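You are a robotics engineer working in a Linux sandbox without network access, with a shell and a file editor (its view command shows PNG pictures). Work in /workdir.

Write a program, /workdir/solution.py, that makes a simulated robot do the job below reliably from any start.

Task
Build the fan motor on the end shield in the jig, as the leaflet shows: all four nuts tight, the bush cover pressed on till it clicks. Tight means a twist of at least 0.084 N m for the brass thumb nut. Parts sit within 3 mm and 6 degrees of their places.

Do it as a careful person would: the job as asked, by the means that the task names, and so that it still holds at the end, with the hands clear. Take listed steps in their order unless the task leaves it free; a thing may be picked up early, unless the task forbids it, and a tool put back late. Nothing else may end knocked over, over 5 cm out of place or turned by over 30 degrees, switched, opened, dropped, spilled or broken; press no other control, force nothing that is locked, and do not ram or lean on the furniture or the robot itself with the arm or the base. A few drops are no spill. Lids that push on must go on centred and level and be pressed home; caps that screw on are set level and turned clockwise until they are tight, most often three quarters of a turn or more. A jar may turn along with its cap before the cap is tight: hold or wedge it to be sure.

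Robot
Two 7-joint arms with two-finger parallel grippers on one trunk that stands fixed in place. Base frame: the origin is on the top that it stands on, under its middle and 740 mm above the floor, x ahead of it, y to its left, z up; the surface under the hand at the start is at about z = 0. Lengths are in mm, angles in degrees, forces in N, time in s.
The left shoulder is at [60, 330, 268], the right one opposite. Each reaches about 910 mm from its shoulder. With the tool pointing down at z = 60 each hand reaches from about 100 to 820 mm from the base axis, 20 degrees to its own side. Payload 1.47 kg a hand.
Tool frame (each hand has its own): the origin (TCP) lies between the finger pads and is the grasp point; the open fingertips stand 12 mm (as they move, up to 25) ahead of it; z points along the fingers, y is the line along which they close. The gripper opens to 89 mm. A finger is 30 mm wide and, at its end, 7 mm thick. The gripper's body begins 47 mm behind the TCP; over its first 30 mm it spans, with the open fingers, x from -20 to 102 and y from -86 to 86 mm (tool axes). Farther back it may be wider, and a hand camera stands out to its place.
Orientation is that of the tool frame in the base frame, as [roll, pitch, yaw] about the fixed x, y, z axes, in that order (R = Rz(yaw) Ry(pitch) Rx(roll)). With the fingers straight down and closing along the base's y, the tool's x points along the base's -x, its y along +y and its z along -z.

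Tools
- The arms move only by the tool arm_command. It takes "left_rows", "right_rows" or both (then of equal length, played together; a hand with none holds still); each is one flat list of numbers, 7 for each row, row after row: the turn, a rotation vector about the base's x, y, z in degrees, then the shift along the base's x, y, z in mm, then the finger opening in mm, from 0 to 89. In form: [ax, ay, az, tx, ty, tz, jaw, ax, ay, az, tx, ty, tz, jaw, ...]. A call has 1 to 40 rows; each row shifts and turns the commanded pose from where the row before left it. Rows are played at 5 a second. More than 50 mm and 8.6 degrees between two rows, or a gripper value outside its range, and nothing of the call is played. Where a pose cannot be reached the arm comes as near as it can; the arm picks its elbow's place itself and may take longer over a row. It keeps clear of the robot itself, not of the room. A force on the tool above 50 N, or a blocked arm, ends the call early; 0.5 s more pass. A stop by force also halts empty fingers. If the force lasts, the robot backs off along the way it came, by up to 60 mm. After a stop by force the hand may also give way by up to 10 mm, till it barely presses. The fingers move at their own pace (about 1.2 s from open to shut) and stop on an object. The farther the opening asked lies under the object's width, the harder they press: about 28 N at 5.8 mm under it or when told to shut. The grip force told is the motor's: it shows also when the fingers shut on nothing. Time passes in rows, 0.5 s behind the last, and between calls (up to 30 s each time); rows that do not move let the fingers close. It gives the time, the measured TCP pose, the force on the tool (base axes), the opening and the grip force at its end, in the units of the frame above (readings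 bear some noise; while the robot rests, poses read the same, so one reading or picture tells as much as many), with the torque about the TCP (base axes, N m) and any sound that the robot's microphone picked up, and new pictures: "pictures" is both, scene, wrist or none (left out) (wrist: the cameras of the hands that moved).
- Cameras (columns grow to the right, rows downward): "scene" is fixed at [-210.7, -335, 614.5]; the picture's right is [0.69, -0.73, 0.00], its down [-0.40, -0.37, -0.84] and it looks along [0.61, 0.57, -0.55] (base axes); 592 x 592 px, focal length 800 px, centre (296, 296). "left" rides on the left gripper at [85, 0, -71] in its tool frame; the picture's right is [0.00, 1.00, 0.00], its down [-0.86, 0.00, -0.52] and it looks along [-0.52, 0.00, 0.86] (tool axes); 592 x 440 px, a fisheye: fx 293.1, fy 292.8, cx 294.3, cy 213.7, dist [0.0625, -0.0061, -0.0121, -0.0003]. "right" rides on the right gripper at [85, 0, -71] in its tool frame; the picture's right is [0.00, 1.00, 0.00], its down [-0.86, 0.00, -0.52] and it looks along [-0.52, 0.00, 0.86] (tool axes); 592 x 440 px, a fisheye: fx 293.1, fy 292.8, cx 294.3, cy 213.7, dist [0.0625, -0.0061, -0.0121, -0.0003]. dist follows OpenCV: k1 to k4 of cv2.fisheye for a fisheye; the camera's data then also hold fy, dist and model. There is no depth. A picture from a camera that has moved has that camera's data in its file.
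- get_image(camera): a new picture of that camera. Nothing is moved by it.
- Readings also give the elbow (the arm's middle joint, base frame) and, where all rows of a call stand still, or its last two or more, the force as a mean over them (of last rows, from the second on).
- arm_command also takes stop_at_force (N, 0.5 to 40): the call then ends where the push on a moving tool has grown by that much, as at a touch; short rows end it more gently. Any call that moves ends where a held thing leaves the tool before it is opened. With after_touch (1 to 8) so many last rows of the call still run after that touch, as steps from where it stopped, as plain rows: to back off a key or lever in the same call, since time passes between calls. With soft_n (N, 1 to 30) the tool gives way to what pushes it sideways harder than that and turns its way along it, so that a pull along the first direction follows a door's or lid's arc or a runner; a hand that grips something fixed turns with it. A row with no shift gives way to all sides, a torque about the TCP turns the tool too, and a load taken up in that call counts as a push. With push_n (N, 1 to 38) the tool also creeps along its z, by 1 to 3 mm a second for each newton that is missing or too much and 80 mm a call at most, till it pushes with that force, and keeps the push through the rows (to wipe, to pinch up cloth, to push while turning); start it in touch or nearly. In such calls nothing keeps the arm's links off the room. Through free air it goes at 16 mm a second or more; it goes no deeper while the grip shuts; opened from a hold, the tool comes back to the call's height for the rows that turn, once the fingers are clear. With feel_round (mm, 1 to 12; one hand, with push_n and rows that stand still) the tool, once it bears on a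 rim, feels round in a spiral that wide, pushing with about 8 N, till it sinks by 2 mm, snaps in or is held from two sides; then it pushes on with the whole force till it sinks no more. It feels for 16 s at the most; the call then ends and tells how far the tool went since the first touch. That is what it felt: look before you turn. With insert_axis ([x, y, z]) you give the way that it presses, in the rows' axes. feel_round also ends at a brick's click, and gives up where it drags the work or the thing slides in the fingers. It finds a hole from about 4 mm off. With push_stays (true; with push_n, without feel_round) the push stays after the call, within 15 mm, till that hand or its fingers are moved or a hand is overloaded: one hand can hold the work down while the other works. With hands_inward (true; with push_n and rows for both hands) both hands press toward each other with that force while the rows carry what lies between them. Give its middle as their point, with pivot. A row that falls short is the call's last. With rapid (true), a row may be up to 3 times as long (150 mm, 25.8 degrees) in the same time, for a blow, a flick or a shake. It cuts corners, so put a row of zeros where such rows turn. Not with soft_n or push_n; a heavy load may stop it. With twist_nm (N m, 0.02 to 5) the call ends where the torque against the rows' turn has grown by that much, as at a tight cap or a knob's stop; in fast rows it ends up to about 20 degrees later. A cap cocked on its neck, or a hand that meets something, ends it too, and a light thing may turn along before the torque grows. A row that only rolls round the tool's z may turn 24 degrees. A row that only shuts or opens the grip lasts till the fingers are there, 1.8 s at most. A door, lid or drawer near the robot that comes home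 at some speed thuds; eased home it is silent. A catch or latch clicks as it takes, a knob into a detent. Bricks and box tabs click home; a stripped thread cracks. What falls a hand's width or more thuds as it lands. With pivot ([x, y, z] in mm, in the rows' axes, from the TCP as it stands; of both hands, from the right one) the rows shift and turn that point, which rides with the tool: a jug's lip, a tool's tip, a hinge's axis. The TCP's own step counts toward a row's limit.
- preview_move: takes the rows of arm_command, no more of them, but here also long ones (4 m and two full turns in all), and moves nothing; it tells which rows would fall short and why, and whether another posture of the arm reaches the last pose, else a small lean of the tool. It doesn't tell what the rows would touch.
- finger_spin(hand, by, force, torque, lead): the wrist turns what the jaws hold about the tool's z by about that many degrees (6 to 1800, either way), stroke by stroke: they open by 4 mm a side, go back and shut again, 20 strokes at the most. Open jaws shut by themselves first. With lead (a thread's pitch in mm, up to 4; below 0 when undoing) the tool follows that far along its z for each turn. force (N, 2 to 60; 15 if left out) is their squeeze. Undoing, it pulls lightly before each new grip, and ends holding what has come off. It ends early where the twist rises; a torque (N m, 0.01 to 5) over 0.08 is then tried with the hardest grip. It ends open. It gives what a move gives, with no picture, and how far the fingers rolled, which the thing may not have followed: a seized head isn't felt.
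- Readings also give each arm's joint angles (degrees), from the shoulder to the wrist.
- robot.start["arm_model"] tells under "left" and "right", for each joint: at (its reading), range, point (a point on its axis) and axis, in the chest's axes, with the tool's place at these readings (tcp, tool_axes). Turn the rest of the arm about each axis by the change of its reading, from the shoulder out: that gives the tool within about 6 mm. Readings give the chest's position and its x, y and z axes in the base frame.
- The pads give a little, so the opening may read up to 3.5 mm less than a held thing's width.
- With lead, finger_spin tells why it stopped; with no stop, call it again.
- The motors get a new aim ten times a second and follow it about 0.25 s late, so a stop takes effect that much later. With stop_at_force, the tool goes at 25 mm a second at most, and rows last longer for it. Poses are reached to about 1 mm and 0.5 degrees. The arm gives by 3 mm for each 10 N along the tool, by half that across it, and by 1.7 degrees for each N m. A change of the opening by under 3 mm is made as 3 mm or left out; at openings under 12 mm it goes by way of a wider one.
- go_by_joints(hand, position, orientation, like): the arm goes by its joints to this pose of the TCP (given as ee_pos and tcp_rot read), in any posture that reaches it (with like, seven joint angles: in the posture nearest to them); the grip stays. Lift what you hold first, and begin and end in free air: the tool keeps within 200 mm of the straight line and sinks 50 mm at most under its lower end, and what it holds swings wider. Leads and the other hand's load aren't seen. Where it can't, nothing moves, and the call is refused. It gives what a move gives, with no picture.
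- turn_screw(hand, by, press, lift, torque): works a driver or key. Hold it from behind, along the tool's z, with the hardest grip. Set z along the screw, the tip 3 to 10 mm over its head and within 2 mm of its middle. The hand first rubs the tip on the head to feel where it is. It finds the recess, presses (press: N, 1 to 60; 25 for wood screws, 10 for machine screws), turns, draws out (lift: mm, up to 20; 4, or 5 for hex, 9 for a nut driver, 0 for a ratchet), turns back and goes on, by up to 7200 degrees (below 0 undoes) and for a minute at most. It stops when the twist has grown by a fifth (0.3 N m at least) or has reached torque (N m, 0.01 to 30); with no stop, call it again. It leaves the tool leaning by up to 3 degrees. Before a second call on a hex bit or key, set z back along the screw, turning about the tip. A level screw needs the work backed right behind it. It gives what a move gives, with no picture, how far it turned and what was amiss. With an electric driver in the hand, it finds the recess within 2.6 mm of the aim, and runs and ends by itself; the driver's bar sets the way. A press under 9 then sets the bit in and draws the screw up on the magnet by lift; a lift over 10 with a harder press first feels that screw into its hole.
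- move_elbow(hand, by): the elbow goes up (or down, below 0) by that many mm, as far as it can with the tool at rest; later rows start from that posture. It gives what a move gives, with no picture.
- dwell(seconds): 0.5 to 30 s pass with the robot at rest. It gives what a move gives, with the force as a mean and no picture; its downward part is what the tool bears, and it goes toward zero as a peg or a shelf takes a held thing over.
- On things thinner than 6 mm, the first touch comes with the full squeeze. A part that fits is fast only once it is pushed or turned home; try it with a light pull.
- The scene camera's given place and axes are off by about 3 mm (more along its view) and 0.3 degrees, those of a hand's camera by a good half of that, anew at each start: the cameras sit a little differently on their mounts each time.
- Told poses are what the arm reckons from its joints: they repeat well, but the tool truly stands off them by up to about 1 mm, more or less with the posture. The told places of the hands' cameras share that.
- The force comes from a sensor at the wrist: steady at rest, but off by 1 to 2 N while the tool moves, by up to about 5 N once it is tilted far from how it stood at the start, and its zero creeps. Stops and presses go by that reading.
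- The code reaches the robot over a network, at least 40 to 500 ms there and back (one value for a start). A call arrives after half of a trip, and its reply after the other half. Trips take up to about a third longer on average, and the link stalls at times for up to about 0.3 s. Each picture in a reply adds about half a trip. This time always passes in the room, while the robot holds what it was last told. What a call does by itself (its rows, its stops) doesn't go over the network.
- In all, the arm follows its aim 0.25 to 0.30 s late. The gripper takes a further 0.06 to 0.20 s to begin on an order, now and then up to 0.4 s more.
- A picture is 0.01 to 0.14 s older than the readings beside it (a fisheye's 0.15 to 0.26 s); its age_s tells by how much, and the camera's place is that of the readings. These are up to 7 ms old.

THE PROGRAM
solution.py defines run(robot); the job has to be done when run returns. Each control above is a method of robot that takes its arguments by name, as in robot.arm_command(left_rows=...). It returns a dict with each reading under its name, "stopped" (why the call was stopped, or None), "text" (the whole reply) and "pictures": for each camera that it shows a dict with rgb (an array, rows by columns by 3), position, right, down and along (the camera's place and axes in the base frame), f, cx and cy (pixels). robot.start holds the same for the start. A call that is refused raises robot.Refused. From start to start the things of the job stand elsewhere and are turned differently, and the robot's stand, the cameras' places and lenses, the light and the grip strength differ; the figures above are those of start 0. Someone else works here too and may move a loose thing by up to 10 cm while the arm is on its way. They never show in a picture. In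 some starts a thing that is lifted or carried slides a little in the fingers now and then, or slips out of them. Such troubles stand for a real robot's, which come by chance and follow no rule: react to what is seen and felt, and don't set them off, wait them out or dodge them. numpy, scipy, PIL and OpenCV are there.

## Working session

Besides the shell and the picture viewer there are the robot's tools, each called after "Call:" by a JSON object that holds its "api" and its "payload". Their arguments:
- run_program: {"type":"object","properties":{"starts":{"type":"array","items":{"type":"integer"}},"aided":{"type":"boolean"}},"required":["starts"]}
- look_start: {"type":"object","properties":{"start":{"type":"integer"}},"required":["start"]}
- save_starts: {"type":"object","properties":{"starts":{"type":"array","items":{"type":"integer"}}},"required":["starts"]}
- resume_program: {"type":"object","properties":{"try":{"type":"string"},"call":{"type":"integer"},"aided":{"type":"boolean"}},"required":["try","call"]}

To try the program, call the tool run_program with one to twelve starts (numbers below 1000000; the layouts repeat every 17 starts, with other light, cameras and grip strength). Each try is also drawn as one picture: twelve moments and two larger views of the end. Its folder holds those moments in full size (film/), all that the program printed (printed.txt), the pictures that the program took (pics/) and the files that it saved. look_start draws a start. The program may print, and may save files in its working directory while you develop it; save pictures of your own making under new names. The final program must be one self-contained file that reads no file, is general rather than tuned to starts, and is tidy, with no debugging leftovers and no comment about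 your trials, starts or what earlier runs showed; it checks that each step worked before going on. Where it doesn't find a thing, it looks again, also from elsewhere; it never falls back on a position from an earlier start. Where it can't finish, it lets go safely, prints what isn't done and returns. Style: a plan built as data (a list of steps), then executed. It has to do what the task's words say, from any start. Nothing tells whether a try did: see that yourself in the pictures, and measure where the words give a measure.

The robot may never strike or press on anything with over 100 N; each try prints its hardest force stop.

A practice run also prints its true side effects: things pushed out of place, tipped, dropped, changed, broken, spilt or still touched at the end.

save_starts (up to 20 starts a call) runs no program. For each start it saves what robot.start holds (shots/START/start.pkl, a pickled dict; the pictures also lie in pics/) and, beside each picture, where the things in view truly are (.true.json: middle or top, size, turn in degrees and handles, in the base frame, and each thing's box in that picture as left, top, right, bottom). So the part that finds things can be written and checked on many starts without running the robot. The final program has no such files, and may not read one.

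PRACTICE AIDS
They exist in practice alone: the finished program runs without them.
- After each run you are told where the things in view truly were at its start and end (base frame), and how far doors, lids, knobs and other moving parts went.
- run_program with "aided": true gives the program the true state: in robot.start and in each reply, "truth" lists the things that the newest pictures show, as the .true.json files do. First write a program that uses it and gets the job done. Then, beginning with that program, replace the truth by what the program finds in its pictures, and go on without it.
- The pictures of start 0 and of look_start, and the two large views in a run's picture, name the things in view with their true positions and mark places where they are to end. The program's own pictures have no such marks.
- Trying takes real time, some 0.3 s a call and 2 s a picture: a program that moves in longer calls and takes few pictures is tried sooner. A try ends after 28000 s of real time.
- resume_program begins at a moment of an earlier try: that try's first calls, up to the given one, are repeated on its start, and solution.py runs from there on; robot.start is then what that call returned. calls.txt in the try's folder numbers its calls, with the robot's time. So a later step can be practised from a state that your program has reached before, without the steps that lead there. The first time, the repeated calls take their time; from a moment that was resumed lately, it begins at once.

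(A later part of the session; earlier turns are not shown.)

```bash
cd /workdir; cat src/d_arm.py src/e_bench.py
```

```text
# ---------------------------------------------------------------- the arms

GIVE = 0.25                 # about how far an arm gives, in mm for each newton


@dataclass(frozen=True, eq=False)
class Hold:
    """A thing in the fingers."""
    load: Thing             # in tool axes
    width: float
    lean: float             # of the hand, when the thing is as it was found
    useful: bool            # it can be fitted or stood up from this hold, not only shifted

    @property
    def upright_lean(self):
        axis = self.load.pose[:3, 2]
        return bearing((-axis[2], axis[0]))

    def bringing(self, place, facing, lean):
        """The hand's pose with the thing's foot over a place, and its lowest point at that height."""
        turned = hand_pose((0, 0, 0), facing, lean)
        thing = self.load.moved(turned)
        return frame(np.subtract(place, (*thing.pose[:2, 3], thing.bounds[0][2]))) @ turned


def hold_of(thing, piece, turn, lean, aside, depth, useful, cramped):
    """The hold on a piece of a thing, with the hand turned so far from its long way, and the piece so far from
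    the pads' middle line and their end. The pads stay clear of the bench, which may leave the hold shallow."""
    bulk = wireframe(piece)
    height = thing.part.grip + depth if thing.upright else (bulk[:, 2].min() + bulk[:, 2].max()) / 2
    way = thing.pose[:3, 2 if thing.lying else 1]
    hand = hand_pose(apply(thing.pose, (0, 0, height)), bearing(way) + turn, lean)
    width = np.ptp(apply(inv(hand) @ thing.pose, bulk)[:, 1])
    tips = reach_of_tips(width)
    hand = hand @ frame((-aside, 0, depth - tips))
    lift = max(0, 1.8 - apply(hand, [(-15, 0, tips), (15, 0, tips)])[:, 2].min())
    load = thing.moved(inv(raised(hand, lift)))
    most = 8 if thing.lying and not aside else 4 if cramped else 2.5
    return Hold(load, width, lean, useful) if np.ptp(load.points[:, 1]) < 70 and (useful or lift < most) else None


def holds(thing, useful, cramped=False):
    """Ways to take a thing as it rests, the handiest first. In a cramped spot it may be held less deep,
    a small one that lies on its side across its corners, and a lying rotor by its shaft."""
    turns = (0, 180, 90, 270) if thing.lying else (0, 90) if thing.part.symmetry == 180 else (0,)
    if cramped and thing.lying and thing.part.height < 20:
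        turns += (45, 135, 225, 315)
    if not useful:
        leans = sorted(range(-40, 51, 10), key=abs)
        asides = (0, -5, 5, -10.5, 10.5) if cramped else (0, -10.5, 10.5)
        ways = [(turn, lean, aside, 5) for lean in leans for turn in turns
                for aside in sorted(asides, key=lambda aside: abs(aside + 0.4 * lean))]
    elif thing.upright:
        ways = [(turn, 0, 0, 0) for turn in turns]
    else:
        ways = [(0, -20, 0, 8) if thing.part is ROTOR else (0, 0, -11, 8)]
    piece = thing.shape if thing.part is not ROTOR else LONG_END if thing.upright else thing.shape[:1]
    options = [(piece, *way) for way in ways]
    if thing.part is ROTOR and thing.lying and cramped and not useful:
        options += [(LONG_END, turn, lean, aside, depth) for turn, lean, aside, depth in ways if abs(lean) <= 30]
    return [hold for option in options if (hold := hold_of(thing, *option, useful, cramped))]


class Arm:
    """A stance of an arm is the azimuth and the radius of the TCP from the arm's base, its height,
    the twist of the hand from that azimuth, and the hand's lean. Its pose is the one measured;
    its aim is the one commanded, from which rows count."""

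    def __init__(self, robot, name):
        self.robot, self.name = robot, name
        self.side = 1 if name == "left" else -1
        self.base = np.array([60, 330 * self.side, 0])
        self.mount = CAMERA
        self.home = None
        self.hold = None
        self.jaw = 88
        self.zero = (0, 0, 0)   # what the force sensor read at the last picture, touching nothing
        self.snapped = False    # a snap has been heard since this was last cleared
        self.allowed = []       # poses that the robot has said that the arm reaches
        self.barred = []        # poses that the arm has turned out not to reach
        self.read(robot.start)

    def read(self, reply):
        turn = Rotation.from_euler("xyz", reply[f"{self.name}_tcp_rot"], degrees=True)
        self.pose = self.aim = frame(reply[f"{self.name}_ee_pos"], turn.as_rotvec(degrees=True))
        self.width = reply[f"{self.name}_width"]
        self.squeeze = reply[f"{self.name}_finger_force"]
        self.joints = reply[f"{self.name}_joint angles"]
        self.elbow = reply[f"{self.name}_elbow"]
        self.force = np.array(reply[f"{self.name}_contact_force"])
        self.snapped |= "snap" in str(reply.get("heard"))
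        return reply

    @property
    def load(self):
        return self.hold.load.moved(self.pose)

    @property
    def elbow_aside(self):
        """How far the elbow stands out of the upright plane through the shoulder and the wrist."""
        return abs(np.cross(unit((apply(self.pose, WRIST_POINT) - self.base) * (1, 1, 0)), self.elbow - self.base)[2])

    def pose_at(self, azimuth, radius, height, twist=0, lean=0):
        return hand_pose(self.base + radius * heading(azimuth) + (0, 0, height), azimuth + twist, lean)

    def stance(self, pose):
        way = pose[:3, 3] - self.base
        twist = wrap(bearing(pose[:3, 1]) + 90 - bearing(way))
        if pose is self.pose:
            twist += 360 * round((self.side * self.joints[6] - twist) / 360)
        return np.array([bearing(way), norm(way[:2]), way[2], twist, bearing((-pose[2, 2], pose[2, 0]))])

    def swing(self, *stances):
        """Poses along the way through these stances."""
        return [self.pose_at(*stance) for start, end in pairwise(stances) for stance in np.linspace(start, end, 12)]

    def stretches_to(self, pose, margin=0):
        to_shoulder = apply(inv(pose), self.base + SHOULDER) - WRIST_POINT
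        span = np.hypot(norm(to_shoulder[:2]) - CRANK, to_shoulder[2])
        return apply(pose, WRIST_POINT)[2] > 85 and 104 + 3 * margin < span < 635

    def reaches(self, pose, margin):
        azimuth, _, _, twist, _ = self.stance(pose)
        behind_post = any(x < 50 and y * self.side < 0 for x, y, _ in apply(pose, [(0, 0, 0), WRIST_POINT]))
        from_other_base = apply(pose, [WRIST_POINT, CAMERA[:3, 3]]) - self.base * (1, -1, 1)
        return (abs(azimuth) < 170 and abs(twist) <= 145 - 2 * margin and not behind_post
                and norm(from_other_base[:, :2], axis=1).min() > min(130 * margin - 195, 210)
                and self.stretches_to(pose, margin) and all(stride(pose, other) > 5 for other in self.barred))

    def posture(self, pose):
        """The joint angles that give a pose with the elbow straight up."""
        tool = pose[:3, [2, 1, 0]] * (1, -1, 1)
        wrist = apply(pose, WRIST_POINT) - self.base - SHOULDER
        ahead = wrist
        for _ in range(10):
            point = wrist - CRANK * unit(ahead - tool[:, 0] * (ahead @ tool[:, 0]))
            azimuth, slope, span = bearing(point), bearing((norm(point[:2]), point[2])), norm(point)
            upper = slope + corner(UPPER_ARM, span, FOREARM) + 10.2
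            lower = slope - corner(FOREARM, span, UPPER_ARM) - 12.7
            forearm = Rotation.from_euler("ZY", (azimuth, -lower), degrees=True).as_matrix()
            ahead = forearm[:, 0]
        roll, bend, spin = Rotation.from_matrix(forearm.T @ tool).as_euler("XYX", degrees=True)
        return [-self.side * azimuth, 90 - upper, 0, upper - lower, -self.side * roll, bend, -self.side * spin]

    def elbow_at(self, pose):
        """About where the elbow stands when it is straight up."""
        wrist = apply(pose, WRIST_POINT) - self.base - SHOULDER
        span = norm(wrist[:2]) - CRANK, wrist[2]
        ahead, up, _ = UPPER_ARM * heading(bearing(span) + corner(UPPER_ARM, norm(span), FOREARM))
        return self.base + SHOULDER + ahead * heading(bearing(wrist)) + (0, 0, up)

    def rows(self, poses, opening):
        """The argument that takes this arm through the poses."""
        rows = [[*Rotation.from_matrix(end[:3, :3] @ start[:3, :3].T).as_rotvec(degrees=True),
                 *(end - start)[:3, 3], opening] for start, end in pairwise([self.aim, *poses])]
        return {f"{self.name}_rows": np.round(rows, 3).ravel().tolist()}

    def previews(self, poses, opening):
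        """Whether the robot says that it can go through these poses."""
        picks = np.linspace(0, len(poses) - 1, min(len(poses), 40)).round().astype(int)
        reply = self.robot.preview_move(**self.rows([poses[pick] for pick in picks], opening))
        return "fall short" not in reply["text"]

    def check(self, reply):
        """Reads a move's reply, and finds out whether the held thing has slipped: out of the fingers,
        or so far down that they have caught a narrower piece of it."""
        self.read(reply)
        if self.hold and (self.width < self.hold.width - 5 or self.squeeze < 0.3):
            load, caught = self.hold.load, self.width > 10 and self.squeeze > 10
            self.hold = replace(self.hold, load=load.moved(frame((0, 0, 15))), width=self.width) if caught else None
            raise Trouble(f"the {load.part.name} has slipped")
        return reply

    def play(self, poses, **options):
        reply = self.check(self.robot.arm_command(**self.rows(poses, self.jaw), **options))
        if not reply["stopped"] and "push_n" not in options and stride(self.pose, poses[-1]) < 2.5:
            self.aim = poses[-1]
        return reply

    def rest(self, rows, **options):
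        return self.play([self.aim] * rows, **options)

    def push(self, force, reach=0):
        """Pushes along the tool, feeling round for a hole within that reach."""
        if reach:
            self.rest(3, push_n=force, feel_round=reach)
        else:
            self.rest(6, push_n=force)

    def ease(self):
        """Gives way until nothing pushes the hand up or aside, so that it does not spring off as it lets go."""
        for _ in range(8):
            push = np.maximum(self.force - self.zero, (-np.inf, -np.inf, 0))
            if norm(push) < 1.5:
                return
            self.check(self.robot.arm_command(**self.rows([frame(GIVE * push) @ self.aim], self.jaw)))

    def follow(self, poses, step=40, touch=None):
        """Goes along the poses. Tells whether it came to their end without a touch of that force."""
        options = {"stop_at_force": touch} if touch else {}
        for _ in range(5):
            poses = glide([self.aim, *poses], step)[1:]
            stopped = self.play(poses[:40], **options)["stopped"]
            if stopped and "left the tool" not in stopped:
                if touch:
                    return False
                raise Trouble(f"the {self.name} arm was stopped: {stopped}")
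            if not stopped and len(poses) <= 40 and stride(self.pose, poses[-1]) < 5:
                return True
            poses = poses[np.argmin([stride(self.pose, pose) for pose in poses[:40]]):]
        self.barred.append(poses[-1])
        raise Trouble(f"the {self.name} arm does not get there")

    def rise(self, height, step=15):
        self.follow([raised(self.aim, height)], step)

    def grip(self, opening):
        self.jaw = min(opening, 88)
        self.rest(1)

    def close(self, opening):
        """Shuts the fingers on a thing, and waits until they are at rest."""
        self.grip(opening)
        for _ in range(5):
            before = self.width
            self.rest(3)
            if abs(self.width - before) < 0.7:
                return

    def close_on(self, hold, opening=0):
        """Takes that hold, if the fingers come to rest on a thing of its width. If not, they open again.
        A felt ring's rim is held lightly, as a hard squeeze pinches it to what it sits round."""
        before = self.jaw
        by_rim = hold.load.part is FELT and hold.width > 2 * FELT.height
        opening, hardest = (hold.width - 2.2, 17) if by_rim else (opening, np.inf)
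        self.close(opening)
        least = hold.width - 4.5 if hold.useful else 0.55 * hold.width
        if least < self.width < hold.width + 2.5 and 0.3 < self.squeeze < hardest:
            self.hold = replace(hold, width=min(hold.width, self.width + 2))
        else:
            self.grip(before)
        return self.hold is not None

    def let_go(self, slack):
        thing, width, self.hold = self.load, self.hold.width, None
        self.grip(width + slack)
        return thing

    def raise_elbow(self):
        self.check(self.robot.move_elbow(hand=self.name, by=200))

    def go_by_joints(self, pose):
        orientation = Rotation.from_matrix(pose[:3, :3]).as_euler("xyz", degrees=True)
        reply = self.check(self.robot.go_by_joints(hand=self.name, position=pose[:3, 3].tolist(),
                                                   orientation=orientation.tolist(), like=self.posture(pose)))
        if stride(self.pose, pose) > 15:
            raise Trouble(f"the {self.name} arm was stopped: {reply['stopped']}")
        if stride(self.pose, pose) < 2.5:
            self.aim = pose

    def sweep(self, stances):
        """Goes through the stances. Where the hand turns, it goes by the joints, so that the elbow stays up,
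        in hops short enough to keep to the way."""
        for start, end in pairwise(stances):
            azimuth, radius, height, twist, lean = abs(end - start)
            if azimuth + twist + lean > 12:
                leaning = max(abs(start[4]), abs(end[4]))
                hops = max(azimuth / 60, np.hypot(radius, height) / 130, twist * leaning / 1700, lean / 20)
                for stance in np.linspace(start, end, int(hops) + 2)[1:]:
                    self.go_by_joints(self.pose_at(*stance))
            elif stride(self.pose, self.pose_at(*end)) > 2:
                self.follow([self.pose_at(*end)])

    def shoot(self):
        picture = self.rest(2, pictures="wrist")["pictures"][self.name]
        self.zero = self.force
        return picture, self.pose, self.width

    def look(self):
        return View(*self.shoot(), self.mount)

    def calibrate(self, shots, jig):
        """Finds how the camera sits on its mount: what that is off by shifts the jig another way in each shot."""
        for spread in (4, 3, 1.5):
            effects, shifts = [0.05 * np.eye(5)], [np.zeros(5)]
            for view in (View(*shot, self.mount) for shot in shots):
                seen, share = view.fit(jig, (spread, spread, spread, 0, 0, 1), [view.hand])
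                effects.append(share ** 2 * np.c_[view.tool[:3, :3], np.eye(3, 2)])
                shifts.append(share ** 2 * (seen.pose - jig.pose)[:3, 3])
            error = np.linalg.lstsq(np.vstack(effects), np.concatenate(shifts), rcond=None)[0]
            self.mount, jig = frame(-error[:3]) @ self.mount, jig.moved(frame((*error[3:], 0)))
# ---------------------------------------------------------------- the bench, and ways to move about on it

WRIST = (Round(60, -60, 200),)
ELBOW = 105                 # the room that an elbow needs round it
OPENING = 12                # how much wider than a thing the fingers come down on it


@dataclass(frozen=True, eq=False)
class Move:
    """An arm takes a thing at one pose and lets it go at another."""
    arm: Arm
    hold: Hold
    grasp: np.ndarray
    release: np.ndarray


def exists(options):
    return any(True for _ in options)


def above(grasp, hold):
    """The grasp, drawn back until the fingers are well clear of the thing."""
    return grasp @ frame((0, 0, hold.load.bounds[0][2] - 55))


class Bench:
    """Keeps track of what stands where."""

    def __init__(self, arms, jig, leaflet, parts):
        self.arms = arms
        places = ((ROBOT, np.eye(4)), (RACK + WALLS + BEYOND_BENCH, jig), (LEAFLET, leaflet))
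        self.room = [Body((solid,), pose) for shape, pose in places for solid in shape]
        self.walls = Body(WALLS, jig)
        self.motor = Body(JIG + REAR_SHIELD, jig)
        self.rings = [Thing(part.shape, jig @ frame(place), part) for part, place in RINGS_ON_POSTS]
        self.loose = list(self.rings)
        self.unfitted = list(parts)

    def of_kind(self, part):
        return [thing for thing in self.loose if thing.part is part]

    def missing(self):
        parts = list(self.unfitted)
        for thing in self.loose:
            if thing.part in parts:
                parts.remove(thing.part)
        return parts

    def notice(self, views):
        """Forgets the things that these pictures show to be gone, and adds the missing ones that they show."""
        searches = [Search(view, [*self.room, self.motor, *self.rings]) for view in views]
        self.loose = [thing for thing in self.loose if not any(search.misses(thing) for search in searches)]
        self.loose += identify(searches, self.missing(), self.loose)

    def inspect(self, view, thing):
        """Where exactly a thing is, by a picture from close by; None if it is not there."""
        self.loose.remove(thing)
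        if not thing.on_post:
            self.notice([view])
        near = [new for new in self.of_kind(thing.part) if new.distance(thing.middle) < 12]
        roughly, score = examine(view, near[0] if near else thing, thing)
        if score < (0.5 if thing.on_post else 0.3):
            return None
        seen, _ = examine(view, roughly, thing)
        if seen.lying:
            seen = max(seen.twins(), key=lambda twin: twin.pose[:3, 2] @ thing.pose[:3, 2])
        seen = replace(seen, ends_known=thing.ends_known and seen.pose[:3, 2] @ thing.pose[:3, 2] > 0.8)
        self.loose = [other for other in self.loose if other not in near[:1]] + [seen]
        return seen

    def build(self, step):
        shape = self.motor.shape + tuple(solid.shifted(*step.seat) for solid in step.part.shape)
        self.motor = Body(shape, self.motor.pose)
        self.unfitted.remove(step.part)

    def is_clear(self, movers, margin, but=None):
        bodies = [body for body in (self.motor, *self.loose, *self.room) if body is not but]
        return all(mover.clears(body, margin) for mover in movers for body in bodies)

    def admits(self, arm, pose, opening, margin, but=None):
        """Whether an arm may have its hand at that pose."""
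        movers = [Body(hand_shape(round(opening)), pose)]
        wrist = apply(pose, WRIST_POINT)
        if wrist[2] < 200:
            movers.append(Body(WRIST, frame(wrist)))
        return (movers[0].bounds[0][2] > 1 and self.walls.distance(arm.elbow_at(pose)) > ELBOW
                and self.is_clear(movers, margin, but))

    def routes(self, arm, origin, goal, opening, hold, but=None):
        """Clear ways between two poses as lists of stances: up, across and down, the lowest first. They keep
        further off things away from their ends."""
        start, end = arm.stance(origin), arm.stance(goal)

        def passable(pose):
            margin = min(12, 1.5 + 0.2 * min(apart(pose, other) + 2 * turn_between(pose, other)
                                             for other in (origin, goal)))
            loads = [hold.load.moved(pose)] if hold else []
            return (arm.stretches_to(pose) and self.admits(arm, pose, opening, margin, but)
                    and self.is_clear(loads, margin, but) and all(load.bounds[0][2] > margin for load in loads))

        def climb(stance, height, detour, low):
            azimuth, radius, z, twist, lean = stance
            bend = (azimuth, detour, z, twist, lean) if low else (azimuth, radius, max(z, height), twist, lean)
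            top = (azimuth, detour or radius, max(z, height), twist, min(lean, 0) if detour is None else 0)
            return [stance, np.array(bend), np.array(top)]

        def routes_by(*manner):
            for height in range(max(60, int(min(start[2], end[2]))), 370, 25):
                stances = climb(start, height, *manner) + climb(end, height, *manner)[::-1]
                if all(arm.stretches_to(pose, 14) for pose in arm.swing(*stances[2:4])) and all(
                        passable(pose) for pose in glide(arm.swing(*stances), 15) if stride(pose, origin) > 20):
                    yield stances

        for detour, low in ((None, False), (0, False), (250, False), (400, False), (400, True), (300, True)):
            yield from islice(routes_by(detour, low), 0, 5, 4)

    def grasps(self, arm, thing, hold, margin):
        """The clear poses in which an arm gets this hold of a thing, the least twisted first."""
        poses = [twin.pose @ inv(hold.load.pose) for twin in thing.twins()]
        for grasp in sorted(poses, key=lambda pose: abs(arm.stance(pose)[3])):
            way = glide([grasp, above(grasp, hold), raised(above(grasp, hold), 75)], 20)
            if arm.reaches(above(grasp, hold), margin) and all(
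                    arm.reaches(pose, margin) and self.admits(arm, pose, hold.width + OPENING, margin, thing)
                    for pose in way):
                yield grasp

    def lookout(self, release, hold):
        """The pose over the motor from which the camera sees both the held thing and its seat."""
        rise = self.motor.bounds[1][2] + 20 - hold.load.moved(release).bounds[0][2]
        return raised(release, rise) @ frame((-hold.width / 2 - 10, 0, 0))

    def seatings(self, arm, hold, step, margin):
        """The clear poses in which an arm has the held part in its seat."""
        jig = self.motor.pose
        poses = [hold.bringing(apply(jig, step.seat), bearing(jig[:3, 0]) + facing, 0)
                 for facing in range(0, 360, 90)]
        for release in sorted(poses, key=lambda pose: abs(arm.stance(pose)[3])):
            if abs(wrap(bearing((inv(jig) @ release @ hold.load.pose)[:3, 0]), step.part.symmetry or 1)) > 10:
                continue
            way = (release, raised(release, 50), self.lookout(release, hold))
            hand = Body(hand_shape(round(hold.width + step.slack)), raised(release, step.drop + 2))
            if hand.clears(self.motor, 0.5) and all(
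                    arm.reaches(pose, margin) and self.admits(arm, pose, hold.width + OPENING, margin, self.motor)
                    for pose in way):
                yield release

    def fitters(self, step, margin):
        """The arms and holds that get a standing part into its seat."""
        ways = product(self.arms, holds(step.part.resting()[0][0], True))
        return [(arm, hold) for arm, hold in ways if exists(self.seatings(arm, hold, step, margin))]

    def settings(self, arm, hold, thing):
        """The clear poses in which an arm sets the held thing down, tipped up if the hold allows."""
        tips = hold.useful and not thing.upright
        lean = hold.lean if not tips else hold.upright_lean if thing.part is ROTOR else 68
        twists = (60, -60, 90, -90) if tips else (0, 45, -45, 90, -90, 120, -120)
        spots = product(range(-90, 91, 8), range(400 if tips else 280, 530, 40))
        for azimuth, radius in sorted(spots, key=lambda spot: apart(arm.pose_at(*spot, 0), thing.pose)):
            spot = arm.pose_at(azimuth, radius, 0)[:3, 3]
            patch = Body((Round(hold.width / 2, 0, 150),), frame(spot))
            if not (self.is_clear([patch], 30, thing) and all(patch.clears(body, 60) for body in self.room)):
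                continue
            for twist in twists:
                release = hold.bringing(spot, azimuth + twist, lean)
                release = raised(release, max(0, 1.5 - Body(hand_shape(18), release).bounds[0][2]))
                if self.is_clear([hold.load.moved(release).settled()], 20, thing) and all(
                        arm.reaches(pose, 10) and self.admits(arm, pose, hold.width + OPENING, 10, thing)
                        for pose in (release, raised(release, 30))):
                    yield release

    def is_handy(self, thing, fitters):
        """Whether an arm can take a thing a stage further from there."""
        ways = fitters if thing.upright else product(self.arms, holds(thing, True))
        return any(exists(self.grasps(arm, thing, hold, 10)) for arm, hold in ways)

    def connects(self, thing, move):
        """Whether the arm has a clear way to a thing, and on from there with it."""
        arm, hold = move.arm, move.hold
        clear = above(move.grasp, hold)
        goal = self.lookout(move.release, hold) if hold.useful and thing.upright else raised(move.release, 30)
        return (exists(self.routes(arm, arm.pose, clear, hold.width + OPENING, None))
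                and exists(self.routes(arm, clear, goal, hold.width, hold, thing)))

    def moves(self, arms, things, step):
        """The ways to get one of these things a stage nearer to its seat, the best first. Of like things,
        the one nearest to the motor is taken first, before the motor grows in its way."""
        roomy = self.fitters(step, 3)
        fitters = roomy or self.fitters(step, 2)
        if not fitters:
            raise Trouble(f"the seat of the {step.part.name} is out of reach")
        things = sorted(things, key=lambda thing: (not thing.upright, apart(thing.pose, self.motor.pose)))
        for thing, (useful, margin) in product(things, (*product((True, False), (10, 3)), (True, 2), (False, 2))):
            ends = (thing.pose, self.motor.pose)
            handiest = sorted(arms, key=lambda arm: sum(abs(arm.stance(pose)[1] - 400) for pose in ends))
            for hold, arm in product(holds(thing, useful, cramped=margin < 3), handiest):
                for grasp in islice(self.grasps(arm, thing, hold, margin), 2):
                    if useful and thing.upright:
                        releases = self.seatings(arm, hold, step, margin if roomy else 2)
                    else:
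                        releases = (release for release in self.settings(arm, hold, thing)
                                    if self.is_handy(hold.load.moved(release).settled(), fitters))
                    for release in islice(releases, 4):
                        yield thing, Move(arm, hold, grasp, release)
                        if not arm.reaches(grasp, margin):
                            break
```

```bash
cd /workdir; cat src/f_job.py
```

```text
# ---------------------------------------------------------------- the job

class Job:
    def __init__(self, robot):
        self.arms = self.left, self.right = Arm(robot, "left"), Arm(robot, "right")
        self.troubles = (Trouble, robot.Refused)
        self.bench = None
        self.last_seen = frame((300, 0, 0))
        self.vain_searches = 0

    # ------------------------------------------------------------ looking round

    def survey(self, parts):
        """Finds the jig, the leaflet and the parts."""
        shots = {arm: [] for arm in self.arms}
        self.bench = Bench(self.arms, *self.find_furniture(shots), parts)
        for arm in self.arms:
            homes = [arm.pose_at(azimuth * arm.side, 260, 340) for azimuth in range(60, -46, -15)]
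            arm.home = next((pose for pose in homes if self.bench.admits(arm, pose, 88, 40)), arm.pose)
            self.park(arm)
        for arm in self.arms:
            outward = [(azimuth * arm.side, radius, 300, 0, 15)
                       for radius, azimuth in product((330, 260), range(35, -16, -10))]
            shots[arm] += self.shoot(arm, outward, 40)
            of_jig = [shot for twist in (-90, 0, 90) for shot in self.shoot_jig(arm, twist)]
            arm.calibrate(of_jig, self.bench.motor)
            shots[arm] += of_jig
        views = [View(*shot, arm.mount) for arm in self.arms for shot in shots[arm]]
        nearest = min(views, key=lambda view: norm(view.tool[:3, 3] - self.bench.motor.middle))
        self.bench.motor = nearest.fit(self.bench.motor, (3, 3, 0, 0, 0, 1), [nearest.hand])[0]
        self.bench.notice(views)

    def find_furniture(self, shots):
        """The poses of the jig and the leaflet, as seen from high above. An arm stretches as it turns
        inward, which keeps its elbow off the walls."""
        for arm in (self.right, self.left):
            arm.rise(max(5, 345 - arm.pose[2, 3]), 40)
            arm.go_by_joints(arm.pose_at(-15 * arm.side, 270, 340))
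        for azimuths in ((60, 15), (75, 40, 0)):
            for arm, azimuth in product(self.arms, azimuths):
                with suppress(*self.troubles):
                    arm.go_by_joints(arm.pose_at(-azimuth * arm.side, 310 + 1.5 * azimuth, 300, 0, 15))
                shots[arm].append(arm.shoot())
            views = [View(*shot, arm.mount) for arm in self.arms for shot in shots[arm]]
            jig = find_jig(views)
            leaflet = None if jig is None else find_leaflet(views, jig)
            if leaflet is not None:
                return jig, leaflet
        raise Trouble("the jig and the leaflet are not in sight")

    def shoot(self, arm, stances, margin):
        """A shot from the first of these stances that leaves the open hand that much room, as a list."""
        for pose in (arm.pose_at(*stance) for stance in stances):
            if arm.reaches(pose, 3) and self.bench.admits(arm, pose, 88, margin) and self.can_go(arm, 88, pose):
                with suppress(*self.troubles):
                    self.travel(arm, pose, 88)
                    return [arm.shoot()]
        return []

    def shoot_jig(self, arm, twist):
        azimuth, distance = arm.stance(self.bench.motor.pose)[:2]
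        radii = sorted(range(280, 581, 20), key=lambda radius: abs(radius - distance))
        return self.shoot(arm, [(azimuth, radius, 175, twist) for radius in radii], 15)

    def find(self, part):
        """The loose things of that kind. Where none is known, looks round the bench and at the rack's posts."""
        bench = self.bench
        outlooks = [(arm, (azimuth, 330, 280, twist, 10)) for twist in (0, 70, -70)
                    for arm in self.arms for azimuth in range(-90 + twist // 5, 91, 36)]
        outlooks.sort(key=lambda outlook: apart(outlook[0].pose_at(*outlook[1]), self.last_seen))
        for arm, stance in outlooks:
            if bench.of_kind(part):
                break
            for shot in self.shoot(arm, [stance], 30):
                bench.notice([View(*shot, arm.mount)])
        if not bench.of_kind(part):
            self.vain_searches += 1
            bench.loose += [ring for ring in bench.rings if ring.part is part]
        if self.vain_searches > 2:
            raise Impasse(f"the {part.name} is not to be seen")
        return bench.of_kind(part) or self.find(part)

    # ------------------------------------------------------------ getting about

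    def go(self, arm, goal):
        if arm.elbow_aside > 50:
            arm.raise_elbow()
        with suppress(arm.robot.Refused):
            for route in self.bench.routes(arm, arm.pose, goal, arm.width, arm.hold):
                if arm.previews(arm.swing(*route), arm.jaw):
                    return arm.sweep(route)
        arm.barred.append(goal)
        raise Trouble(f"the {arm.name} arm has no clear way")

    def park(self, arm):
        if stride(arm.pose, arm.home) > 10:
            self.go(arm, arm.home)

    def make_way(self, arm):
        for other in self.arms:
            if other is not arm:
                self.park(other)

    def can_go(self, arm, opening, *goals):
        """Whether the robot says that an arm gets through these poses; the answer is kept for the last one."""
        if any(stride(goals[-1], pose) < 15 for pose in arm.allowed):
            return True
        self.make_way(arm)
        passes = arm.previews(arm.swing(*map(arm.stance, (arm.pose, *goals))), min(opening, 88))
        (arm.allowed if passes else arm.barred).append(goals[-1])
        return passes

    def travel(self, arm, goal, opening=None):
        self.make_way(arm)
        if opening and abs(opening - arm.jaw) > 1:
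            arm.grip(opening)
        self.go(arm, goal)

    # ------------------------------------------------------------ taking and setting down

    def choose(self, arms, things, step):
        for thing, move in islice(self.bench.moves(arms, things, step), 200):
            clear = above(move.grasp, move.hold)
            ways = ((raised(clear, 75), clear, move.grasp), (raised(move.release, 75), move.release))
            opening = move.hold.width + OPENING
            if self.bench.connects(thing, move) and all(self.can_go(move.arm, opening, *way) for way in ways):
                return thing, move
        raise Trouble(f"the {step.part.name} is out of reach")

    def approach(self, step):
        """Goes over a part of the kind needed, until a picture from there shows exactly where it is."""
        thing = None
        for _ in range(6):
            seen_before = thing is not None
            if not seen_before:
                thing, move = self.choose(self.arms, self.find(step.part), step)
            self.last_seen = thing.pose
            self.travel(move.arm, above(move.grasp, move.hold), move.hold.width + OPENING)
            thing = self.bench.inspect(move.arm.look(), thing)
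            if thing is not None:
                thing, move = self.choose([move.arm], [thing], step)
                if seen_before or stride(move.arm.pose, above(move.grasp, move.hold)) < 60:
                    return thing, move
        raise Trouble(f"the {step.part.name} is not clearly seen")

    def fetch(self, step):
        """Gets a part upright into a hand that reaches its seat, shifting it or standing it up first if need be."""
        for _ in range(8):
            thing, move = self.approach(step)
            if not self.take(thing, move):
                continue
            if move.hold.useful and thing.upright:
                return move
            self.set_down(move.arm, move.release)
        raise Trouble(f"the {step.part.name} does not come to stand")

    def take(self, thing, move):
        """Picks a thing up. A nut that turns out to be the other way round is left for another grasp."""
        arm, hold = move.arm, move.hold
        clear = above(move.grasp, hold)
        self.travel(arm, clear, hold.width + OPENING)
        try:
            if not arm.follow([move.grasp], 4, touch=5):
                raise Trouble(f"the fingers met something at the {thing.part.name}")
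            if thing.part is NUT and hold.useful and not thing.ends_known:
                nut = replace(hold.load.moved(move.grasp), ends_known=True)
                if hollowness(arm.look(), nut) > 0.3:
                    self.bench.loose[self.bench.loose.index(thing)] = nut.flipped()
                    return False
            if thing.bounds[1][2] < 8:
                arm.follow([raised(move.grasp, -4)], 0.7, touch=3)
            self.bench.loose.remove(thing)
            if not arm.close_on(hold):
                raise Trouble(f"the fingers did not close on the {thing.part.name}")
            off = (inv(arm.pose) @ move.grasp)[:3, 3] * (1, 0, 1)
            arm.hold = replace(arm.hold, load=hold.load.moved(frame(off)))
            return True
        finally:
            arm.follow([clear], 8)

    def check_load(self, arm):
        """Looks whether the held thing has slid down in the fingers, and returns the picture."""
        view = arm.look()
        seen, _ = view.fit(arm.load, (0.3, 0.3, 3, 0, 0, 0), [view.hand], arm.pose)
        slide = (seen.middle - arm.load.middle) @ arm.pose[:3, 2]
        if slide > 1.5:
            arm.hold = replace(arm.hold, load=arm.hold.load.moved(frame((0, 0, slide))))
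        return view

    def set_down(self, arm, release):
        self.travel(arm, raised(release, 30))
        if arm.follow([raised(release, 8)], 5, touch=4):
            arm.follow([raised(release, -3)], 0.7, touch=2)
        self.bench.loose.append(arm.let_go(OPENING).settled())
        self.last_seen = release
        arm.rise(45, 8)

    # ------------------------------------------------------------ fitting

    def fit(self, step):
        """Fetches a part and fits it. Where it does not go in, it is tried again from another side. Where it
        gets loose over the motor, it is taken anew. It is worked in if it was on its way into its seat, or is
        a bush that has landed upright, which sticks there. Else it may have toppled, and goes back to the bench."""
        move = self.fetch(step)
        arm, hold = move.arm, move.arm.hold
        arm.snapped = False
        others = [pose for pose in self.bench.seatings(arm, hold, step, 3) if turn_between(pose, move.release) > 45]
        lower = self.insert
        for release in (move.release, move.release, *others[:1], move.release):
            lowered = False
            try:
                if lowered := lower(arm, release, step):
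                    step.finish(self, arm, step)
                    break
                self.withdraw(arm)
            except self.troubles as trouble:
                if arm.hold or apart(arm.pose, release) > 50:
                    raise
                guided = lowered or step.sway or arm.pose[2, 3] - release[2, 3] < step.mouth - step.seat[2] + 3
                entered = guided and apart(arm.pose, release) < 9
                if not self.retake(arm, hold, release, step):
                    raise
                if not (entered or step.part is BUSH and stands_upright(arm.look(), arm.load)):
                    raise
                print(f"Taking it anew: {trouble}.")
                lower = self.work_in
        else:
            raise Trouble(f"the {step.part.name} does not go down into its seat")
        self.bench.build(step)
        self.withdraw(arm)

    def retake(self, arm, hold, release, step):
        """Closes the fingers over a part's seat, which centres it if it is there. Tells whether it is."""
        arm.grip(max(arm.jaw, hold.width + step.slack))
        self.withdraw(arm)
        grasp = raised(self.seated(hold, release, step), max(step.rest, 0.8 * step.drop))
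        openings = [hold.width + slack for slack in (18, 12)
                    if Body(hand_shape(round(hold.width + slack)), raised(grasp, 2)).clears(self.bench.motor, 1)]
        over = raised(grasp, max(self.bench.motor.bounds[1][2], step.mouth + step.part.height) + 45 - grasp[2, 3])
        self.travel(arm, over, max([hold.width + step.slack, *openings]))
        arm.follow([grasp], 3, touch=4)
        return arm.close_on(hold, max(hold.width - 6, 0))

    def withdraw(self, arm):
        """Rises until the fingers and what they hold are over the motor's top."""
        lowest = min(arm.pose[2, 3] - 25, arm.load.bounds[0][2] if arm.hold else np.inf)
        if lowest < self.bench.motor.bounds[1][2] + 15:
            arm.rise(self.bench.motor.bounds[1][2] + 20 - lowest, 8)

    def height(self, arm, step):
        """How far the held part's foot is over its seat."""
        return arm.load.pose[2, 3] - apply(self.bench.motor.pose, step.seat)[2]

    def seated(self, hold, near, step):
        """The hand's pose with a part in its seat, square with the jig and turned about as that pose."""
        jig = self.bench.motor.pose
        facing = bearing(near[:3, 1]) + 90
        facing -= wrap(facing - bearing(jig[:3, 0]), 90)
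        return hold.bringing(apply(jig, step.seat), facing, hold.upright_lean)

    def way_in(self, arm, release, step):
        """Looks at the motor from close by, and returns the hand's way down from where the held part first
        meets it. A part that goes over the shaft meets the shaft where that leans."""
        bench = self.bench
        self.travel(arm, bench.lookout(release, arm.hold))
        view = self.check_load(arm)
        blockers = [view.hand, arm.load]
        bench.motor, share = view.fit(bench.motor, (1.2, 1.2, 0, 0, 0, 0.5), blockers)
        if share < 0.3:
            raise Trouble("the motor is not clearly seen")
        seated = self.seated(arm.hold, release, step)
        entry, bottom = raised(seated, step.mouth - step.seat[2]), raised(seated, step.drop or -3)
        if not step.sway:
            return entry, bottom
        aside = find_tip(view, bench.motor.pose, step.sway, blockers)
        return aside @ entry, aside @ raised(entry, -4), raised(entry, -11), bottom

    def insert(self, arm, release, step):
        """Lowers the held part, feeling round where it is held up. Tells whether it has come to its seat."""
        entry, *way, bottom = self.way_in(arm, release, step)
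        arm.follow([raised(entry, arm.pose[2, 3] - entry[2, 3])])
        if not arm.follow([raised(entry, 4)], 5, touch=4):
            return False
        for reach in (*step.reaches, None):
            if arm.follow([*way, bottom], 1.5, touch=4) or self.height(arm, step) < step.rest + 1.2 or reach is None:
                break
            arm.push(step.force, reach)
            if self.height(arm, step) < step.rest + 1.2:
                break
            way = [pose for pose in way if pose[2, 3] < arm.pose[2, 3] - 3][-1:]
            if not way:
                bottom = raised(arm.pose, bottom[2, 3] - arm.pose[2, 3])
        return (self.height(arm, step) < max(step.rest, step.drop) + 2.5
                and apart(arm.pose, self.seated(arm.hold, release, step)) < 7)

    def work_in(self, arm, release, step):
        """Pushes in a part that is about its seat already, unless it is one that falls into it."""
        if not step.drop:
            arm.push(step.force, step.reaches[0])
        return True

    def release(self, arm, step):
        arm.ease()
        arm.let_go(step.slack)

    def touch_top(self, arm, step, opening):
        """Lets the part go and sets the fingertips on its top. Returns the hand's height for when it is home."""
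        self.release(arm, step)
        home = apply(self.bench.motor.pose, step.seat)[2] + step.part.height + reach_of_tips(opening)
        arm.rise(home + 9 - arm.pose[2, 3], 8)
        arm.grip(opening)
        arm.follow([raised(arm.pose, -11)], 1, touch=4)
        return home

    def pat_down(self, arm, step):
        home = self.touch_top(arm, step, 19)
        if arm.pose[2, 3] > home + 2.5:
            arm.push(10)
        if arm.pose[2, 3] > home + 2.5:
            raise Trouble(f"the {step.part.name} does not lie flat")

    def press_home(self, arm, step):
        home = self.touch_top(arm, step, 12)
        for force in (25, 38, 38):
            arm.push(force)
            if arm.pose[2, 3] < home + 1.5:
                return
        raise Trouble(f"the {step.part.name} does not go home")

    def snap_on(self, arm, step):
        self.touch_top(arm, step, 16)
        for force in (15, 25, 32, 38, 38):
            arm.push(force)
            if arm.snapped:
                return
        raise Impasse(f"the {step.part.name} does not click")

    def screw_tight(self, arm, step):
        """Spins a nut down. Where the spinning leaves the arm askew, the hand rises off the nut and comes anew."""
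        seated = self.seated(arm.hold, arm.pose, step)
        arm.hold = None
        for _ in range(8):
            stopped = arm.read(arm.robot.finger_spin(hand=arm.name, by=1800, lead=0.7, torque=0.12))["stopped"]
            arm.jaw = arm.width
            if stopped and "torque asked for" in stopped:
                return
            if arm.width < 10:
                raise Trouble(f"the {step.part.name} is not on its stud")
            if stopped or arm.elbow_aside > 60:
                grasp = raised(seated, max(arm.pose[2, 3] - seated[2, 3], 0))
                arm.grip(20)
                self.withdraw(arm)
                self.go(arm, raised(grasp, 55))
                arm.follow([grasp], 4, touch=4)
        raise Impasse(f"the {step.part.name} does not get tight")

    # ------------------------------------------------------------ when something goes wrong

    def recover(self):
        """Gets the hands clear, and sets down what they still hold."""
        for arm in self.arms:
            if stride(arm.pose, arm.home) > 10 and apart(arm.pose, self.bench.motor.pose) < 70:
                self.withdraw(arm)
            if arm.hold:
                arm.hold = replace(arm.hold, useful=False)
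                for release in islice(self.bench.settings(arm, arm.hold, arm.load), 30):
                    if self.can_go(arm, arm.hold.width + OPENING, raised(release, 60), release):
                        self.set_down(arm, release)
                        break
                else:
                    raise Trouble(f"there is no room to set down the {arm.hold.load.part.name}")

    def carry_out(self, step):
        """Fits a part, with fresh tries where something goes wrong."""
        self.vain_searches = 0
        for tries_left in reversed(range(9)):
            for arm in self.arms if tries_left % 3 == 2 else ():
                arm.allowed, arm.barred = [], []
            try:
                self.recover()
                return self.fit(step)
            except self.troubles as trouble:
                if not tries_left:
                    raise
                print(f"Trying again: {trouble}.")

    def leave(self):
        """Sets down what is still held, and parks the arms as far as they can be."""
        with suppress(*self.troubles):
            self.recover()
        for arm in self.arms:
            with suppress(*self.troubles):
                self.park(arm)


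@dataclass(frozen=True)
class Step:
    part: Part
    seat: tuple             # where its foot ends, in the jig's axes
    mouth: float            # the height of its foot when it first meets the motor
    finish: object          # what is done once it is lowered
    sway: float = 0         # how far aside the shaft's tip may lean, if it goes over the shaft
    rest: float = 0         # how far over its seat it comes to rest by itself
    drop: float = 0         # how far over its seat it is let go, where the fingers have no room
    force: float = 8        # with which it is pushed in
    slack: float = 6        # how far the fingers open
    reaches: tuple = (2.5, 3.5, 4)      # how far the hand feels round for its seat, push by push


STRAIGHT_FIRST = (0, 0, 2.5)            # for a felt ring, which feeling round may pinch to its bush

PLAN = [
    Step(CAPACITOR, (46, 0, 24), 34.5, Job.release),
    Step(BUSH, (0, 0, 25), 29, Job.press_home, force=20),
    Step(FELT, (0, 0, 29), 38, Job.pat_down, reaches=STRAIGHT_FIRST),
    Step(STATOR, (0, 0, 32), 87, Job.release),
    Step(ROTOR, (0, 0, 26.5), 73, Job.release, slack=10),
    Step(SPACER, (0, 0, 65), 126.5, Job.release, sway=3.7, drop=6),
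    Step(WASHER, (0, 0, 77), 126.5, Job.release, sway=3.7),
    Step(FRONT_SHIELD, (0, 0, 64), 109.5, Job.release, sway=3.7),
    *(Step(NUT, (*STUDS[stud], 84), 95, Job.screw_tight, rest=4.5) for stud in (0, 2, 1, 3)),
    Step(BUSH, (0, 0, 85), 126.5, Job.press_home, sway=3.7, force=20),
    Step(FELT, (0, 0, 89), 98, Job.pat_down, reaches=STRAIGHT_FIRST),
    Step(COVER, (0, 0, 84), 110, Job.snap_on, sway=1, rest=4),
    Step(COLLAR, (0, 0, 101), 126.5, Job.release, sway=1),
]


def run(robot):
    job, steps = Job(robot), list(PLAN)
    try:
        job.survey([step.part for step in steps])
        while steps:
            job.carry_out(steps[0])
            del steps[0]
    except (Impasse, *job.troubles) as trouble:
        print(f"Stopped: {trouble}. Not fitted: {', '.join(step.part.name for step in steps)}.")
    if all(arm.home is not None for arm in job.arms):
        job.leave()
```

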